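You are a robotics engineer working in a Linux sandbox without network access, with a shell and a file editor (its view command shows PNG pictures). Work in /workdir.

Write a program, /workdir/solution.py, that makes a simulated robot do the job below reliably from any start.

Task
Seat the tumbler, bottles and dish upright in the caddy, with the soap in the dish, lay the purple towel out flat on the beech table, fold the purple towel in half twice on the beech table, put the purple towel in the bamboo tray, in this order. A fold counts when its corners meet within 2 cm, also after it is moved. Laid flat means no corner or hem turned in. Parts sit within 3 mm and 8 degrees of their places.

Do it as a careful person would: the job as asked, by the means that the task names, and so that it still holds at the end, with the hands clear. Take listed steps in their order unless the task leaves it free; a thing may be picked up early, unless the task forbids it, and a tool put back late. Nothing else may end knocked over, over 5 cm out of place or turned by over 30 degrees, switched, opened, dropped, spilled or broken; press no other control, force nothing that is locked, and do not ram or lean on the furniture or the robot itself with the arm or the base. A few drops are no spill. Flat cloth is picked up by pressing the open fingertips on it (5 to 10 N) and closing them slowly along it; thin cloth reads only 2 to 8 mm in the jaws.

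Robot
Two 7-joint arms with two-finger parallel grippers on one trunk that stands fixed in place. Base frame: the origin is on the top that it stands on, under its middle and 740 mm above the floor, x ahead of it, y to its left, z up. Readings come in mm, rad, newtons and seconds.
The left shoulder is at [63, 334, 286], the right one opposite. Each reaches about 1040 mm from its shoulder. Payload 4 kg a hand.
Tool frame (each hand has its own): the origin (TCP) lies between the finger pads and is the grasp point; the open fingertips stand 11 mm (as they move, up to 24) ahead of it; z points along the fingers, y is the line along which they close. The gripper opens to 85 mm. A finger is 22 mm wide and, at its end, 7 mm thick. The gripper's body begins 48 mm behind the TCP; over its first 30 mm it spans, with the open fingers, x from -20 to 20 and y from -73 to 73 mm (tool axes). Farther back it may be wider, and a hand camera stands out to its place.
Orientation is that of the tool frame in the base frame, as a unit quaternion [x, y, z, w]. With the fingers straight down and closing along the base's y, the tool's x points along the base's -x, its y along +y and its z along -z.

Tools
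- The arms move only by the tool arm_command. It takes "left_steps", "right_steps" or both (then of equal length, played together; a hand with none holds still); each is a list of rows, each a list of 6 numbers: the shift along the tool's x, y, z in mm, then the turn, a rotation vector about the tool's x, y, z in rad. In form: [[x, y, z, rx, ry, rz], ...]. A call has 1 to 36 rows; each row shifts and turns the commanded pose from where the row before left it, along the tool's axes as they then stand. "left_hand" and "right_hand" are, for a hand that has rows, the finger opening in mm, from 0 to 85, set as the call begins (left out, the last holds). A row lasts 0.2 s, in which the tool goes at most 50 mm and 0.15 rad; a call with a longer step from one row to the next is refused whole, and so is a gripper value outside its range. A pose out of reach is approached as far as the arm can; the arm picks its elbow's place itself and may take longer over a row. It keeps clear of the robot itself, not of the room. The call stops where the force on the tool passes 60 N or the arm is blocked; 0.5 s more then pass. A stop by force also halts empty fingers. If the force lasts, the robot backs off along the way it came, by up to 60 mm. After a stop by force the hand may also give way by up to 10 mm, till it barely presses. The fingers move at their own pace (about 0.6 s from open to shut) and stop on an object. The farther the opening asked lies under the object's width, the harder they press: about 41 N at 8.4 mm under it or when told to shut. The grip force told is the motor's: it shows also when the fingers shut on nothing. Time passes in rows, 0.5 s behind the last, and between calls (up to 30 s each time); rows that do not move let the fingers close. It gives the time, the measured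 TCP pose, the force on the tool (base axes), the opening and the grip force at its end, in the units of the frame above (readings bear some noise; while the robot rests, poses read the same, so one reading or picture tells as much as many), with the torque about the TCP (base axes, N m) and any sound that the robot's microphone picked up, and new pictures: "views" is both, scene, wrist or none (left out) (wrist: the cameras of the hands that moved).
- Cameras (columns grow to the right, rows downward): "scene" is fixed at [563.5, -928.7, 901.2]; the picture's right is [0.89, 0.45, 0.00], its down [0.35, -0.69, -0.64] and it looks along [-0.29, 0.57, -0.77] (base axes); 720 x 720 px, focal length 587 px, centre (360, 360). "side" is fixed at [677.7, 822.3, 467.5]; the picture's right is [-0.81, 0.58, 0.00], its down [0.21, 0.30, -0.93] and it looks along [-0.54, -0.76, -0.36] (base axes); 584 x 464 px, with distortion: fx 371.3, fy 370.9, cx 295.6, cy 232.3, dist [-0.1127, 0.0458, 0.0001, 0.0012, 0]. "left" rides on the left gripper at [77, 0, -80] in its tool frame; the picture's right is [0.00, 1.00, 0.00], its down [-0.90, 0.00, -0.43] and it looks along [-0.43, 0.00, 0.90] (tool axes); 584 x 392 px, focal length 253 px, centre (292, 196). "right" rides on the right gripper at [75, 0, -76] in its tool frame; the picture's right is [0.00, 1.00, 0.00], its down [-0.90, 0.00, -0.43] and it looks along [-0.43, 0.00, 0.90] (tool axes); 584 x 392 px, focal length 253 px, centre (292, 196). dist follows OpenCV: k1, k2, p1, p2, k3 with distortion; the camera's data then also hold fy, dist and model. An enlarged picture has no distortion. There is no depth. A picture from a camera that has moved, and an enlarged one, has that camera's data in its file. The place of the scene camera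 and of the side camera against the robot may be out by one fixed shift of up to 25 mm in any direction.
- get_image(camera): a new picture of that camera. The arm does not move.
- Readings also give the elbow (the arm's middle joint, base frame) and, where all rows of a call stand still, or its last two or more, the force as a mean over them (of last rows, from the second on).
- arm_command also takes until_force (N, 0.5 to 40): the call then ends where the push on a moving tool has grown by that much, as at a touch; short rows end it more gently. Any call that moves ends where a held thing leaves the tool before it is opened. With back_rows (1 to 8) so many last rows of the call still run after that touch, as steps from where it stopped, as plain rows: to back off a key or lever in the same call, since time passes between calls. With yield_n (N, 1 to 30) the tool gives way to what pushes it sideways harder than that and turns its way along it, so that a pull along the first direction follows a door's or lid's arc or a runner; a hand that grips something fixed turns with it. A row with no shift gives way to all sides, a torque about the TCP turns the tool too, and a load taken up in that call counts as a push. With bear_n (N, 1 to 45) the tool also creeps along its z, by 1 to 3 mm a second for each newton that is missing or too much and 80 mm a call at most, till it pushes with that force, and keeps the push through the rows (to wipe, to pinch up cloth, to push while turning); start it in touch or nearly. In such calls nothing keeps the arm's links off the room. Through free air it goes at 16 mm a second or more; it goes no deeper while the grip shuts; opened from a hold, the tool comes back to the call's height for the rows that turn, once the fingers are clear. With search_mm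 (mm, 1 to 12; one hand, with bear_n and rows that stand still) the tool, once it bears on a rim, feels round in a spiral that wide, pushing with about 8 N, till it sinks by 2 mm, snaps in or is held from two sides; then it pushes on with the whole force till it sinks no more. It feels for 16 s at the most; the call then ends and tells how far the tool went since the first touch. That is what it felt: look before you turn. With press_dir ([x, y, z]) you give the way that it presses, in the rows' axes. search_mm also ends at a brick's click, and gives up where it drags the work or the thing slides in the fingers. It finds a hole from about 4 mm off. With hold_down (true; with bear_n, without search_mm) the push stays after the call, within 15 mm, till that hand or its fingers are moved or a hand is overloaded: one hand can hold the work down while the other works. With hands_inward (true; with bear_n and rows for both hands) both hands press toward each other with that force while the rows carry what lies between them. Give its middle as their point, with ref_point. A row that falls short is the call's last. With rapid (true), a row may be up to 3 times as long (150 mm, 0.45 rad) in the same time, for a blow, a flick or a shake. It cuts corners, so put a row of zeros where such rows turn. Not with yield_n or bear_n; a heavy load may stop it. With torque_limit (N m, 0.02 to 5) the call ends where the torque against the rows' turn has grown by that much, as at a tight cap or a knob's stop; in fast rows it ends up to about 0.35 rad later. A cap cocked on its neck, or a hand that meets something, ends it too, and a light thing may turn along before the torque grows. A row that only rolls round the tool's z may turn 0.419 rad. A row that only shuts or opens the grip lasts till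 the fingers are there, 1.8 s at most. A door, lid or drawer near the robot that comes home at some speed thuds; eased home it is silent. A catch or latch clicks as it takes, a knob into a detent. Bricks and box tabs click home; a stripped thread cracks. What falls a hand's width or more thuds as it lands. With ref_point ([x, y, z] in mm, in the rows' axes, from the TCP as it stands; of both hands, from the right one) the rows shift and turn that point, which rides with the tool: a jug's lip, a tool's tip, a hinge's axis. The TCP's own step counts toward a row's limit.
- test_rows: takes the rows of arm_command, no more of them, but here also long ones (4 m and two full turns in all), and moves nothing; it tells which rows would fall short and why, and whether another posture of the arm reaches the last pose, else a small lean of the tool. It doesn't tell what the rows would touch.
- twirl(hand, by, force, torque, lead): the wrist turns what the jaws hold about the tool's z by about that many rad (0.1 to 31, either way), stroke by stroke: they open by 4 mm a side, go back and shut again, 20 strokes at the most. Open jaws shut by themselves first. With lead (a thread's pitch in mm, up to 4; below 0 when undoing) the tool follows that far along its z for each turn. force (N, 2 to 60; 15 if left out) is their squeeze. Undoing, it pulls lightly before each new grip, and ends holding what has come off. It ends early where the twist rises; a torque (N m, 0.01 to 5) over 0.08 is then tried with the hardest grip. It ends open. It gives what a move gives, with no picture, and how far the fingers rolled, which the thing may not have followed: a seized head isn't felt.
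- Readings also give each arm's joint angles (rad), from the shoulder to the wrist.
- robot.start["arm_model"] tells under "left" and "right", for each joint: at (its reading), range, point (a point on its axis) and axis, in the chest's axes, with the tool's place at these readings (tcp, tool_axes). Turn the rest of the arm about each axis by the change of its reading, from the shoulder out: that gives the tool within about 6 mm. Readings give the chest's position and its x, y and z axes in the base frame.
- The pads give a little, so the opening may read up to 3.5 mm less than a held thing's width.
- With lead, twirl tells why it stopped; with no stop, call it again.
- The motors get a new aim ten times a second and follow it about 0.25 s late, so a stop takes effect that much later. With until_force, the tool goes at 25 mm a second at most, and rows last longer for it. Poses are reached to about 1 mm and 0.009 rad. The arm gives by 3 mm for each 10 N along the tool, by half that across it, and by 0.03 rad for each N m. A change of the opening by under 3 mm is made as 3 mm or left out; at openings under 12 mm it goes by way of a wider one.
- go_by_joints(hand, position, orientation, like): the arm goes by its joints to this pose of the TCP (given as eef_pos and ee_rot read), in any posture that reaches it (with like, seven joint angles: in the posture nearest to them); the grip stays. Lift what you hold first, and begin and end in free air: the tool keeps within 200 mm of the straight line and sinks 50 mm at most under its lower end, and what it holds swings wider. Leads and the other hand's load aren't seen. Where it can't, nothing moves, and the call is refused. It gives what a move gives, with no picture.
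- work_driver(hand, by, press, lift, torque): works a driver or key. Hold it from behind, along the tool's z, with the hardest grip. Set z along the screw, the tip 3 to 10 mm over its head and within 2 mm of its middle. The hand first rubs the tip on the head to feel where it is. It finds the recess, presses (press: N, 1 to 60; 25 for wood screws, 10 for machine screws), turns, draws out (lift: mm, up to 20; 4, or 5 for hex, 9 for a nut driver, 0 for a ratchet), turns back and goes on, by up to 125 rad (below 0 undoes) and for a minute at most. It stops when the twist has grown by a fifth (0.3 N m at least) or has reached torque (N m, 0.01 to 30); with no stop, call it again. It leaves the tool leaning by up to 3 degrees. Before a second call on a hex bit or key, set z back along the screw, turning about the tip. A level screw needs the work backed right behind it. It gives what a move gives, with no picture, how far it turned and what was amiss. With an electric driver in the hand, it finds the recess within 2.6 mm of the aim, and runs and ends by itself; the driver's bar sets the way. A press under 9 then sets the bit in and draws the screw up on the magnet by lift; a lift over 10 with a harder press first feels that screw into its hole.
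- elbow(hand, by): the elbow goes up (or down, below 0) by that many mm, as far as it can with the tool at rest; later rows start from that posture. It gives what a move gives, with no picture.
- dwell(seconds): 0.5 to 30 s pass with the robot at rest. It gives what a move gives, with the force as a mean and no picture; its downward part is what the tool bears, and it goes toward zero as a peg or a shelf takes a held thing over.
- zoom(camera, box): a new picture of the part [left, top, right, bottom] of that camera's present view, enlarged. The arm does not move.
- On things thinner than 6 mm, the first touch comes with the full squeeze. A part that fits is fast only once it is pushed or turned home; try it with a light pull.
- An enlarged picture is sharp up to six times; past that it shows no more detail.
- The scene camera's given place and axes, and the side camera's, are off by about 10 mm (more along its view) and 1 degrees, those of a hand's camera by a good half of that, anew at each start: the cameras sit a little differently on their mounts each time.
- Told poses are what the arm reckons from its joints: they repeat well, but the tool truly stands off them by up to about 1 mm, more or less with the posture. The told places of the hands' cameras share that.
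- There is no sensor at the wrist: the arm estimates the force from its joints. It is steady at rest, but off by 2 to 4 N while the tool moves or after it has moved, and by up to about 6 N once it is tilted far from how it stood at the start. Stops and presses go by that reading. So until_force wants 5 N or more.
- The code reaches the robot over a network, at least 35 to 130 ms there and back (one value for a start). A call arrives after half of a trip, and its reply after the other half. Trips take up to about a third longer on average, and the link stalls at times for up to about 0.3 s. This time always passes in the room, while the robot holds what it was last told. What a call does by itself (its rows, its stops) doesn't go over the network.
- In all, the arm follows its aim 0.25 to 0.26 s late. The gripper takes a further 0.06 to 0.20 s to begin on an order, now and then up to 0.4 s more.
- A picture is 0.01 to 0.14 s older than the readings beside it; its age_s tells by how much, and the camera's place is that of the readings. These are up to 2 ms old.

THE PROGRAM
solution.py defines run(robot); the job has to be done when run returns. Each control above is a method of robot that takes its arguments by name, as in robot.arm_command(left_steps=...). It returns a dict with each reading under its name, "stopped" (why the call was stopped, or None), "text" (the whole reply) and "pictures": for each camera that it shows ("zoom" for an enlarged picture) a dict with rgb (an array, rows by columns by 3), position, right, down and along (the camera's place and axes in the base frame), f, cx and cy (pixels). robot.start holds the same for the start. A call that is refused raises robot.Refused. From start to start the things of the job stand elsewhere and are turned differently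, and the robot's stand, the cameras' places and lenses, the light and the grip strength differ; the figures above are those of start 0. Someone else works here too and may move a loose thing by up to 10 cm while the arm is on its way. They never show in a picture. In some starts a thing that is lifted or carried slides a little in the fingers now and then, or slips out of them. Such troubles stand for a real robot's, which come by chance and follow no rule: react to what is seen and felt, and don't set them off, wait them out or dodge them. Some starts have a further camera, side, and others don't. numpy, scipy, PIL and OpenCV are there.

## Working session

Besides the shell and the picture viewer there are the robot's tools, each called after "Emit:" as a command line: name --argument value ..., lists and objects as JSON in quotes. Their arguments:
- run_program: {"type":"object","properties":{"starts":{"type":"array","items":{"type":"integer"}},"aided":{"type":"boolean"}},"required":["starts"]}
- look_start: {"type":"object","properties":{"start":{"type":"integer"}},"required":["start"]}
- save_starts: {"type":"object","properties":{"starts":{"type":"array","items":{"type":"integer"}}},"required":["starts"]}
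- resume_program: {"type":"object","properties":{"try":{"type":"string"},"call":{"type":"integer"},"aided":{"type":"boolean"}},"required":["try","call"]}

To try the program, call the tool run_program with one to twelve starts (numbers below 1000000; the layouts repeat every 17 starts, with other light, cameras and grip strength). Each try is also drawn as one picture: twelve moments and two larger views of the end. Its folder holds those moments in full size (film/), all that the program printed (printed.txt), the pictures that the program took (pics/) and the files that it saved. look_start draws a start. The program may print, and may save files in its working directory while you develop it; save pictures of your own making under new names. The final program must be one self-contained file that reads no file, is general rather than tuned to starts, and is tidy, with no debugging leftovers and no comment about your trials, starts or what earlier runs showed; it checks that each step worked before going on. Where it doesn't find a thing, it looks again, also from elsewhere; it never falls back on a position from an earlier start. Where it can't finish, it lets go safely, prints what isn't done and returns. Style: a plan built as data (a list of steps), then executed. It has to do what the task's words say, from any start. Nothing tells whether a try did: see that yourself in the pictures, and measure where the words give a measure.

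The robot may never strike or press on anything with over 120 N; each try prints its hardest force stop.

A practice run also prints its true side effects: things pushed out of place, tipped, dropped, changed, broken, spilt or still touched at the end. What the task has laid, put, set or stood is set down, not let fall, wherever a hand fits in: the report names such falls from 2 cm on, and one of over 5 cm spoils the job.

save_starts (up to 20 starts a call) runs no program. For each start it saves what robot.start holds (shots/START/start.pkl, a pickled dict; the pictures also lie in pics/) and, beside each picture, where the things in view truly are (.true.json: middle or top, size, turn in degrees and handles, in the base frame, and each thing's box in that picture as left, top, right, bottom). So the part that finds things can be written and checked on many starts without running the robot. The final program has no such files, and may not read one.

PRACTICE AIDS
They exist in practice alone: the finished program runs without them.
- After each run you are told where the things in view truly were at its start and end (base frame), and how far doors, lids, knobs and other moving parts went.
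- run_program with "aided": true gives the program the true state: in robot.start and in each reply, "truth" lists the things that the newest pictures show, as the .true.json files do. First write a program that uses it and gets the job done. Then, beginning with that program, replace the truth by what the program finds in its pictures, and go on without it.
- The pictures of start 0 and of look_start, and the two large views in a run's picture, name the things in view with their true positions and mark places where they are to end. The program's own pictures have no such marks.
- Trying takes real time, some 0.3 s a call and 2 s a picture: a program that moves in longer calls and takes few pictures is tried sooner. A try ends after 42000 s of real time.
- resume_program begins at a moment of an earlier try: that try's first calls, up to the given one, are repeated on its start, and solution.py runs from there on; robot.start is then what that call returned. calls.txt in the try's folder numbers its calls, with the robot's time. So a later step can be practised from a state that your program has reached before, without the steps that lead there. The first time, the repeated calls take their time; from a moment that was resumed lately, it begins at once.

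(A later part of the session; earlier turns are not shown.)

```bash
cd /workdir; wc -l dev/p*.py solution.py
```

```text
   472 dev/p1_core.py
   502 dev/p2_caddy.py
   257 dev/p2a_see.py
   784 dev/p3_towel.py
    65 dev/p4_plan.py
    12 dev/pi.py
    18 dev/pi2.py
    15 dev/plan.py
  2197 solution.py
  4322 total
```

```bash
cd /workdir; sed -n 1,420p dev/p3_towel.py
```

```text
# ---------------------------------------------------------------- seeing the towel

TOWEL_LONG, TOWEL_SHORT, CLOTH = 497., 300., 4.

# A convex corner of an outline: where it is, its angle, its index on the outline and the directions of its sides.
Corner = namedtuple('Corner', 'point angle index sides')


class Edge(namedtuple('Edge', 'start end whole')):
    """A straight stretch of an outline, with the cloth on its left; `whole` if it is a full side of the towel."""

    @property
    def size(self):
        return length(self.end - self.start)

    @property
    def outward(self):
        return -across(unit(self.end - self.start))


def cloth_mask(view):
    """The patch of purplish pixels that holds the most surely purple ones."""
    red, green, blue = view.logs()
    sure = ndimage.binary_opening((red + blue - 2 * green > 0.3) & (blue > red - 0.05), iterations=2)
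    likely = ndimage.binary_opening((red + blue - 2 * green > 0.22) & (blue > green - 0.02) & (red > green + 0.03))
    labels, _ = ndimage.label(sure | likely)
    areas = np.bincount(labels[sure], minlength=1)
    if areas.max() < 600:
        raise Trouble('the towel is not in view')
    return ndimage.binary_fill_holes(labels == areas.argmax())


def tip_ray(view, distance):
    """The line of sight to the middle of the lowest finger's length of a hanging cloth."""
    rays = view.ray(np.argwhere(cloth_mask(view))[:, ::-1])
    lowest = rays[np.argmin(rays[:, 2] / length(rays[:, :2]))]
    return unit(rays[length(rays - lowest) < 42 / distance].mean(axis=0))


def meeting_point(origins, rays):
    """The point nearest to some lines of sight, and its greatest distance from one of them."""
    aside = np.eye(3) - np.einsum('ni,nj->nij', rays, rays)
    point = np.linalg.solve(aside.sum(axis=0), np.einsum('nij,nj->i', aside, origins))
    return point, length(np.einsum('nij,nj->ni', aside, point - origins)).max()


def shading_steps(image):
    """The sharp part of an image's slope along its rows."""
    return ndimage.gaussian_filter(image, 1.4, order=(0, 1)) - ndimage.gaussian_filter(image, (1.4, 4), order=(0, 1))


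class Outline:
    """The outline of the purple cloth in a view, taken as lying at the given height."""

    SPACING = 2.

    def __init__(self, view, height=CLOTH):
        self.view, self.height = view, height
        contours, _ = cv2.findContours(cloth_mask(view).astype(np.uint8), cv2.RETR_EXTERNAL, cv2.CHAIN_APPROX_NONE)
        pixels = max(contours, key=len)[::-1, 0].astype(float)
        pixels = self._sharpened(ndimage.gaussian_filter1d(pixels, 1., axis=0, mode='wrap'))
        points = view.on_plane(pixels, height)[:, :2]
        if cross(points, np.roll(points, -1, axis=0)).sum() < 0:
            points = points[::-1]
        points = np.vstack([points, points[:1]])
        arc = np.r_[0, np.cumsum(length(np.diff(points, axis=0)))]
        self.points = np.array([np.interp(np.arange(0, arc[-1], self.SPACING), arc, c) for c in points.T]).T
        self.seen = view.clear(view.pixel(lifted(self.points, height)))
        moments = cv2.moments(self.points.astype(np.float32))
        self.area = moments['m00']
        self.middle = np.array([moments['m10'], moments['m01']]) / self.area

    def _sharpened(self, pixels):
        """Moves each outline pixel to where the colour changes most."""
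        rgb = cv2.GaussianBlur(self.view.rgb.astype(np.float32), (0, 0), 0.8)
        tint = (rgb[..., 2] - rgb[..., 1]) / (rgb.sum(axis=2) + 30)
        normal = across(unit(np.roll(pixels, -2, axis=0) - np.roll(pixels, 2, axis=0)))
        offsets = np.arange(-3, 3.1, 0.5)
        change = np.abs(np.gradient(sample(tint, pixels[:, None] + offsets[:, None] * normal[:, None]), axis=1)) ** 2
        shift = change @ offsets / (change.sum(axis=1) + 1e-9)
        return pixels + ndimage.gaussian_filter1d(shift, 1., mode='wrap')[:, None] * normal

    def along(self, index, start, stop):
        """Indices of the outline from `start` to `stop` mm past an index (before it, where negative)."""
        steps = np.arange(abs(start), abs(stop) + 1, self.SPACING) * np.sign(stop) / self.SPACING
        return (index + steps.astype(int)) % len(self.points)

    def inward(self, index, span=50):
        """The direction that halves the outline's angle at an index."""
        ends = self.points[[self.along(index, span, span)[0], self.along(index, span, -span)[0]]]
        back, ahead = unit(ends - self.points[index])[::-1]
        return direction(bearing(ahead) + (bearing(back) - bearing(ahead)) % 360 / 2)

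    def depth(self, point):
        """How far inside the outline a point lies."""
        return cv2.pointPolygonTest(self.points.astype(np.float32), tuple(map(float, point)), True)

    def corners(self, least, most):
        """Sharp convex corners with straight edges."""
        before, after = (np.roll(self.points, k, axis=0) - self.points for k in (12, -12))
        bend = np.degrees(np.arctan2(cross(after, before), np.sum(after * before, axis=1))) % 360
        found = []
        for index in np.flatnonzero((bend == ndimage.minimum_filter1d(bend, 25, mode='wrap')) & (bend < 135)):
            sides = [self.along(index, 8, reach) for reach in (50, -50)]
            if not all(self.seen[side].all() for side in sides):
                continue
            lines = [fit_line(self.points[side]) for side in sides]
            (p, u, rough_u), (q, v, rough_v) = lines
            angle = np.degrees(np.arccos(np.clip(u @ v, -1, 1)))
            if not least < angle < most or max(rough_u, rough_v) > 2.:
                continue
            point = p + u * cross(q - p, v) / cross(u, v)
            if length(point - self.points[index]) < 9:
                found.append(Corner(point, angle, index, (u, v)))
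        return found

    def straight_run(self, index, way, tolerance=10.):
        """Where the outline stops running straight from an index, forward or back (way 1 or -1)."""
        indices = self.along(index, 8, way * 540)
        for count in range(20, len(indices), 2):
            points = self.points[indices[:count]]
            chord = unit(points[-1] - points[0])
            if np.abs(cross(chord, points - points[0])).max() > tolerance or not self.seen[indices[count]]:
                break
        return self.points[indices[count - 6]]

    def seam(self, start, way):
        """How sharply the shading steps across the line from a point on, as it does along the edge of an upper layer."""
        grid = start + np.arange(30, 110, 2)[:, None, None] * way + np.arange(-16, 16, 0.5)[:, None] * across(way)
        shade = sample(self.view.logs(0.6).mean(axis=0), self.view.pixel(lifted(grid, self.height + CLOTH)))
        return np.median(np.abs(shading_steps(shade)).max(axis=1))

    def edges(self):
        """The straight stretches that begin at a square corner and are long enough to hold the towel by."""
        corners, found = self.corners(75, 105), []
        for corner, way in product(corners, (1, -1)):
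            end = self.straight_run(corner.index, way)
            mates = [c.point for c in corners if length(c.point - end) < 30]
            end = mates[0] if mates else end
            size = length(end - corner.point)
            whole = bool(mates) and min(abs(size - TOWEL_LONG), abs(size - TOWEL_SHORT)) < 15
            if size > 190:
                found.append(Edge(*(corner.point, end)[::way], whole))
        return found

    def rectangle(self):
        """The least rectangle round the outline: middle, direction of its side nearest to x, and its two sizes."""
        middle, sizes, angle = cv2.minAreaRect(self.points.astype(np.float32))
        quarters = round(angle / 90)
        return np.array(middle), direction(angle - 90 * quarters), np.array(sizes[::-1] if quarters % 2 else sizes)

    def quadrangle(self):
        """Where the lines along the four sides meet: the rear right corner, then on round to the left."""
        middle, way, sizes = self.rectangle()
        local, lines = (self.points - middle) @ np.column_stack([way, across(way)]), []
        for axis, sign in ((0, -1), (1, -1), (0, 1), (1, 1)):
            side = (sign * local[:, axis] > 0) & (np.abs(local[:, 1 - axis]) < sizes[1 - axis] / 2 - 30)
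            lines.append(fit_line(self.points[side])[:2])
        return np.array([p + u * cross(q - p, v) / cross(u, v) for (p, u), (q, v) in zip(lines, lines[1:] + lines[:1])])

    def is_oblong(self, sizes, slack):
        """Whether the outline is a rectangle of these sizes, the first along x, with all its corners out."""
        if not self.seen.all() or np.abs(self.rectangle()[2] - sizes).max() > 40:
            return False
        corners = self.quadrangle()
        sides = np.roll(corners, -1, axis=0) - corners
        strays = np.abs([cross(unit(side), self.points - corner) for side, corner in zip(sides, corners)]).min(axis=0)
        NOTE('oblong', length(sides), np.diff(length(corners[:2] - corners[2:])), strays.max(), np.array([-self.depth(c) for c in corners]))
        return max(np.abs(length(sides) - np.tile(sizes, 2)).max(), strays.max(), *(-self.depth(c) - 2 for c in corners),
                   np.ptp(length(corners[:2] - corners[2:])) / 2.5) < slack


def track(points, shift, outlines):
    """Points of a cloth's rim have slid by about `shift`: returns a function that tells where any point has gone."""
    middle = points.mean(axis=0)
    shown = [outline.view.clear(outline.view.pixel(lifted(points + shift, outline.height)), 12) for outline in outlines]

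    def moved(change, what):
        return middle + shift + change[:2] + (what - middle) @ turn((0, 0, change[2]))[:2, :2].T

    def misses(change):
        depths = [outline.depth(point) for outline, use in zip(outlines, shown) for point in moved(change, points[use])]
        return np.r_[depths, change / (10, 10, 2)]

    def slopes(change):
        return np.column_stack([misses(change + step) - misses(change - step) for step in np.eye(3)]) / 2

    change = np.zeros(3)
    for scale in (15, 3):
        change = least_squares(misses, change, slopes, loss='cauchy', f_scale=scale).x
    NOTE('track', change, np.sum(shown, axis=1), np.mean(np.abs(misses(change)) < 3))
    return partial(moved, change)


def layer_corners(view, corner, sides, height):
    """The corners of a folded cloth's layers that show in a close view from above, the top layer's first.
    The top layer's edges are the innermost sharp steps in the shading; the other layers show as tips of the outline."""
    scale, slants = np.arange(-20, 80, 0.5), np.arange(-0.3, 0.31, 0.02)
    grid = np.stack(np.meshgrid(scale, scale, indexing='ij'), axis=-1)
    pixels = view.pixel(lifted(corner + grid @ sides, height))
    cloth, shade = sample(cloth_mask(view).astype(float), pixels) > 0.5, sample(view.logs(0.6).mean(axis=0), pixels)
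    shade[~ndimage.binary_erosion(cloth, iterations=2, border_value=1)] = np.median(shade[cloth]) - 0.6
    rows, edges = np.flatnonzero(np.abs(scale - 35) < 18), []
    for image in (shade.T, shade):
        lines = np.arange(len(scale))[:, None, None] + slants[:, None] * (rows - rows.mean())
        strength = np.abs(sample(shading_steps(image), np.stack(np.broadcast_arrays(lines, rows), axis=-1)).mean(axis=-1))
        first = max(np.flatnonzero(strength.max(axis=1) > 0.011).max() - 10, 0)
        line, slant = np.unravel_index(strength[first:].argmax(), strength[first:].shape)
        edges.append((scale[first + line] - 35 * slants[slant], slants[slant]))
    (a, slant_a), (b, slant_b) = edges
    tips = [grid[cloth][np.argmin(grid[cloth] @ direction(angle))] for angle in range(20, 71, 10)]
    points = np.vstack([np.linalg.solve([[1, -slant_a], [-slant_b, 1]], [a, b]), *tips])
    NOTE('spread', points[0], np.unique(points[1:], axis=0).tolist())
    return corner + points @ sides


def fit_line(points):
    """A point of the best line, its direction from the first point to the last, and the points' scatter about it."""
    middle = points.mean(axis=0)
    way = np.linalg.svd(points - middle, full_matrices=False)[2][0]
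    way = way * np.sign(way @ (points[-1] - points[0]))
    return middle, way, cross(way, points - middle).std()


# ---------------------------------------------------------------- handling the towel

FINGERTIP = 23.     # ahead of the TCP
PINCH_OPENING, PINCH_FORCE, HEM_INSET = 60, 9, 42.
STACK_OPENING, TOP_LAYER_OPENING = 80, 50
STACK_SLIDE = 48.
DRAWN = 30.     # how far a pinch at an edge draws the cloth in
HALVED, QUARTERED = (247., 300.), (249., 153.)
CORNERS_APART = 19.5
TRAY_INSIDE, TRAY_FLOOR = np.array([288., 188.]), 6.
UPRIGHT = np.zeros(2)
FLAT_REAR = 64.
HANG_X, HANG_Y, HANG_HEIGHT, TIP_HEIGHT = 440., -50., 775., 240.

# A fold carries the edge between the `near` corners (the right hand's, then the left's) over onto the `far` ones. The
# hands pinch at `grips` and let go at `aims`, each given as (inward from its corner, along the edge toward the left hand).
# `fullness` shapes their arc. The outer layer of the second fold has the longer way round and falls short; the first
# fold is laid a little askew, which shares that out between the upper and the lower half of the stack.
Fold = namedtuple('Fold', 'layers near far opening grips aims fullness')
FIRST_FOLD = Fold(1, (1, 2), (0, 3), 60, ((22, 16), (22, -16)), ((61, -2.5), (58, -21.5)), (0.96, 0.85, 0.9, 0.8, 0.8, 1))
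SECOND_FOLD = Fold(2, (2, 3), (1, 0), STACK_OPENING, ((28, 28), (28, -16)), ((73.5, 34), (73.5, -9)), (0.96, 0.92, 0.9, 0.93, 0.97, 1))


def fingertip(pose):
    return pose.position + FINGERTIP * pose.axes[:, 2]


def level(hand, position, roll, tilt=90., swing=0.):
    """A pose that points toward the other arm's side, with the camera below (roll 0) or above (roll 180)."""
    return Pose(np.array(position, float), 180 + swing + SIDE[hand] * (90 - roll), tilt * direction(swing - 90 * SIDE[hand]))


def from_the_front(hang, x, y):
    """Legs that hang a cloth down before the table and draw it over the front edge till the hands are at (x, y)."""
    up = [(TABLE_FRONT - 30, y, hang + 45)] + 4 * [(TABLE_FRONT + 55, y, hang + 45)] + [(TABLE_FRONT + 55, y, hang - 50)]
    out = [(TABLE_FRONT + 40 - hang + slope * share * hang, y, share * hang) for share, slope in ((0.7, 0.85), (0.47, 0.7), (0.24, 0.6))]
    return up, out + [(x + 50, y, CLOTH + 36), (x - 3, y, CLOTH + 24), (x, y, CLOTH + 8)]


def with_a_sweep(hang, start, end):
    """Legs that hang a cloth over `start`, brush its hem along the table, and draw it down till the hands are at `end`."""
    start, end = np.array(start, float), np.array(end, float)
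    way = unit(end - start)
    return ([(*(start + 60 * way), hang + 50), (*start, hang + 35)],
            [(*(start + 100 * way), hang - 35), (*(end - 30 * way), CLOTH + 36), (*(end + 3 * way), CLOTH + 24), (*end, CLOTH + 8)])


class TowelWork:
    """Works the towel in the free lane of the table between the caddy (at y = low) and the tray (at y = high)."""

    def __init__(self, arms):
        self.arms, self.tray = arms, None
        self.low = self.high = self.middle = self.flat_y = self.fold_y = 0.
        self.spot, self.view = None, None       # where the towel is expected, and its picture if it has lain still since
        self.corners = {}                       # where its layers' corners were seen in that time
        self.hangs = self.lays = 0              # how often it has been hung up, and laid out since then
        self.folds = 0                          # how often it has been folded since it lay flat
        self.slack = 0.                         # added to what the checks allow, as the tries go by

    # ---- looking

    def mark_out(self, caddy):
        """Finds the tray and the lane, and has the hands keep off the caddy from now on."""
        self.low = caddy.place(CUBE * caddy.kind.size / 2)[:, 1].max()
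        self.arms.move({RIGHT: self.arms.reachable(RIGHT, (400, self.low - 100, 330), 180)})
        self.arms.obstacles = np.vstack([TRUNK_SHAPE] + [balls(*caddy.place([(-110, 0, z), (110, 0, z)]), 42) for z in (14, 64)])
        self.find_tray()
        self.spot = (330, self.flat_y)

    def find_tray(self):
        """Looks for the tray where it was last seen, then from further places."""
        arms, views = self.arms, []
        first = self.tray.position[:2] if self.tray else np.array([390., 250.])
        for shifts in (((0, 70), (0, -40)), ((-60, 230), (40, -170))):
            for shift in shifts:
                arms.move({LEFT: arms.reachable(LEFT, (*(first + shift), 340), 270)}, openings={LEFT: WIDE_OPEN}, rest=1)
                views.append(arms.view(LEFT))
            tray, share = find_rims(TRAY, views)
            NOTE('tray', tray.position, bearing(tray.axes[:, 0]), share)
            if share > 0.5:
                break
        else:
            raise Trouble('the tray was not found')
        self.tray = Thing(TRAY, tray.position * (1, 1, 0), turn((0, 0, wrap(2 * bearing(tray.axes[:, 0])) / 2)))
        self.high = self.tray.points[:, 1].min() - 3
        self.middle = (self.low + self.high) / 2
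        self.flat_y = float(np.clip(-60., self.low + 180, self.high - 165))
        self.fold_y = float(np.clip(-50., self.low + 230, self.high - 192))

    def has_lane(self):
        return self.tray is not None and self.high - self.low > TOWEL_SHORT + 40

    def park(self, hand):
        return self.arms.reachable(hand, (400, self.middle + 340 * SIDE[hand], 330), 180)

    def park_both(self):
        self.arms.move({hand: self.park(hand) for hand in HANDS})
        for hand in HANDS:
            self.arms.straighten(hand)

    def is_parked(self):
        return all(length(self.arms.position(hand) - self.park(hand).position) < 30 for hand in HANDS)

    def onlooker(self, spot):
        return LEFT if spot[1] > self.high - 100 else RIGHT

    def survey(self):
        """The view that shows most of the towel, taken with the hands empty."""
        arms, spot, outlines = self.arms, self.spot, []
        spares = [(430, self.high), (430, self.low), (200, self.middle), (330, self.middle)]
        for yaw, height in ((270, 370), (180, 420), (270, 440), (180, 440), (270, 440)):
            hand = self.onlooker(spot)
            arms.move({hand: arms.reachable(hand, (*(spot - 20 * direction(yaw)), height), yaw), OTHER[hand]: self.park(OTHER[hand])},
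                      openings={hand: WIDE_OPEN})
            try:
                outlines.append(Outline(arms.view(hand)))
            except Trouble:
                spares.append(spares.pop(0))
                spot = spares[-1]
                continue
            if outlines[-1].seen.all() or len(outlines) == 3:
                break
            spot = np.clip(outlines[-1].middle, (220, self.low), (480, self.high + 100))
        if not outlines:
            raise Trouble('the towel was not found')
        return max(outlines, key=lambda outline: (outline.seen.all(), outline.area)).view

    def outline(self, height=CLOTH):
        self.view = self.view or self.survey()
        return Outline(self.view, height)

    def expect(self, x, y):
        """Notes that the towel is about to be moved to there."""
        self.spot, self.view, self.corners = (x, y), None, {}

    def is_free(self, point, margin):
        return self.low + margin < point[1] < self.high - margin and 60 + margin < point[0] < TABLE_FRONT - margin

    def within_tray(self, points, margin):
        return np.all(np.abs((points - self.tray.position[:2]) @ self.tray.axes[:2, :2]) < TRAY_INSIDE / 2 - margin)

    # ---- holding

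    def holds(self, hand):
        return 0.9 < self.arms.opening(hand) < 45

    def carry(self, paths, step=35., **options):
        self.arms.move(paths, step=step, **options)
        if not all(self.holds(hand) for hand in paths):
            raise Trouble('the cloth slipped out')

    def pinch(self, paths, opening=PINCH_OPENING, force=PINCH_FORCE, slide=np.zeros(3)):
        """Brings the open fingertips down along the paths, presses them on the cloth and shuts them.
        With a `slide`, the hands come down that far short of the paths and make it up as they shut."""
        arms = self.arms
        paths = {hand: [offset(pose, -slide) for pose in path] for hand, path in paths.items()}
        for extra in (0, 4, 7):
            arms.move(paths, openings={hand: opening + extra for hand in paths})
            arms.grip({hand: opening + extra for hand in paths}, rows=2, bear_n=force + extra)
            if slide.any():
                arms.move({hand: offset(arms.pose(hand), slide) for hand in paths}, step=25, rest=3,
                          openings={hand: 0 for hand in paths}, bear_n=force + extra)
            else:
                arms.grip({hand: 0 for hand in paths}, bear_n=force + extra)
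            paths = {hand: [arms.shifted(hand, 20 * UP), path[-1]] for hand, path in paths.items()
                     if not 1.8 < arms.opening(hand) < 45}
            if not paths:
                return
        raise Trouble('the jaws caught no cloth')

    def release(self, hands, opening=WIDE_OPEN, follow=(0., 0.)):
        """Lets go, moving by `follow` as the fingers open and keeping the lower finger off the table, and rises."""
        arms = self.arms
        arms.move({hand: arms.shifted(hand, (*follow, opening / 2 * abs(arms.axes(hand)[2, 1]))) for hand in hands},
                  step=10, rest=2, openings={hand: opening for hand in hands})
        self.rise(hands)

    def rise(self, hands):
        paths = {hand: [self.arms.shifted(hand, 70 * UP), self.arms.in_the_open(hand, 260)] for hand in hands}
        for _ in range(3):
            with suppress(Slip):    # cloth that clings to an open finger ends the move as it comes off
                return self.arms.move(paths)

    def withdraw(self, hands):
        """Opens and parks some hands one by one; a hand that is hemmed in waits for the other."""
        arms = self.arms
        for hand in 2 * sorted(hands, key=lambda h: -arms.position(h)[2]):
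            with suppress(Trouble):
                arms.move({hand: offset(arms.pose(hand), max(0, 200 - arms.position(hand)[2]) * UP)}, openings={hand: WIDE_OPEN})
                arms.move({hand: self.park(hand)})

    def put_down(self):
        """Lowers whatever cloth the hands hold onto the lane, lets go and takes the hands away."""
        arms = self.arms
        self.expect(*self.spot)
```

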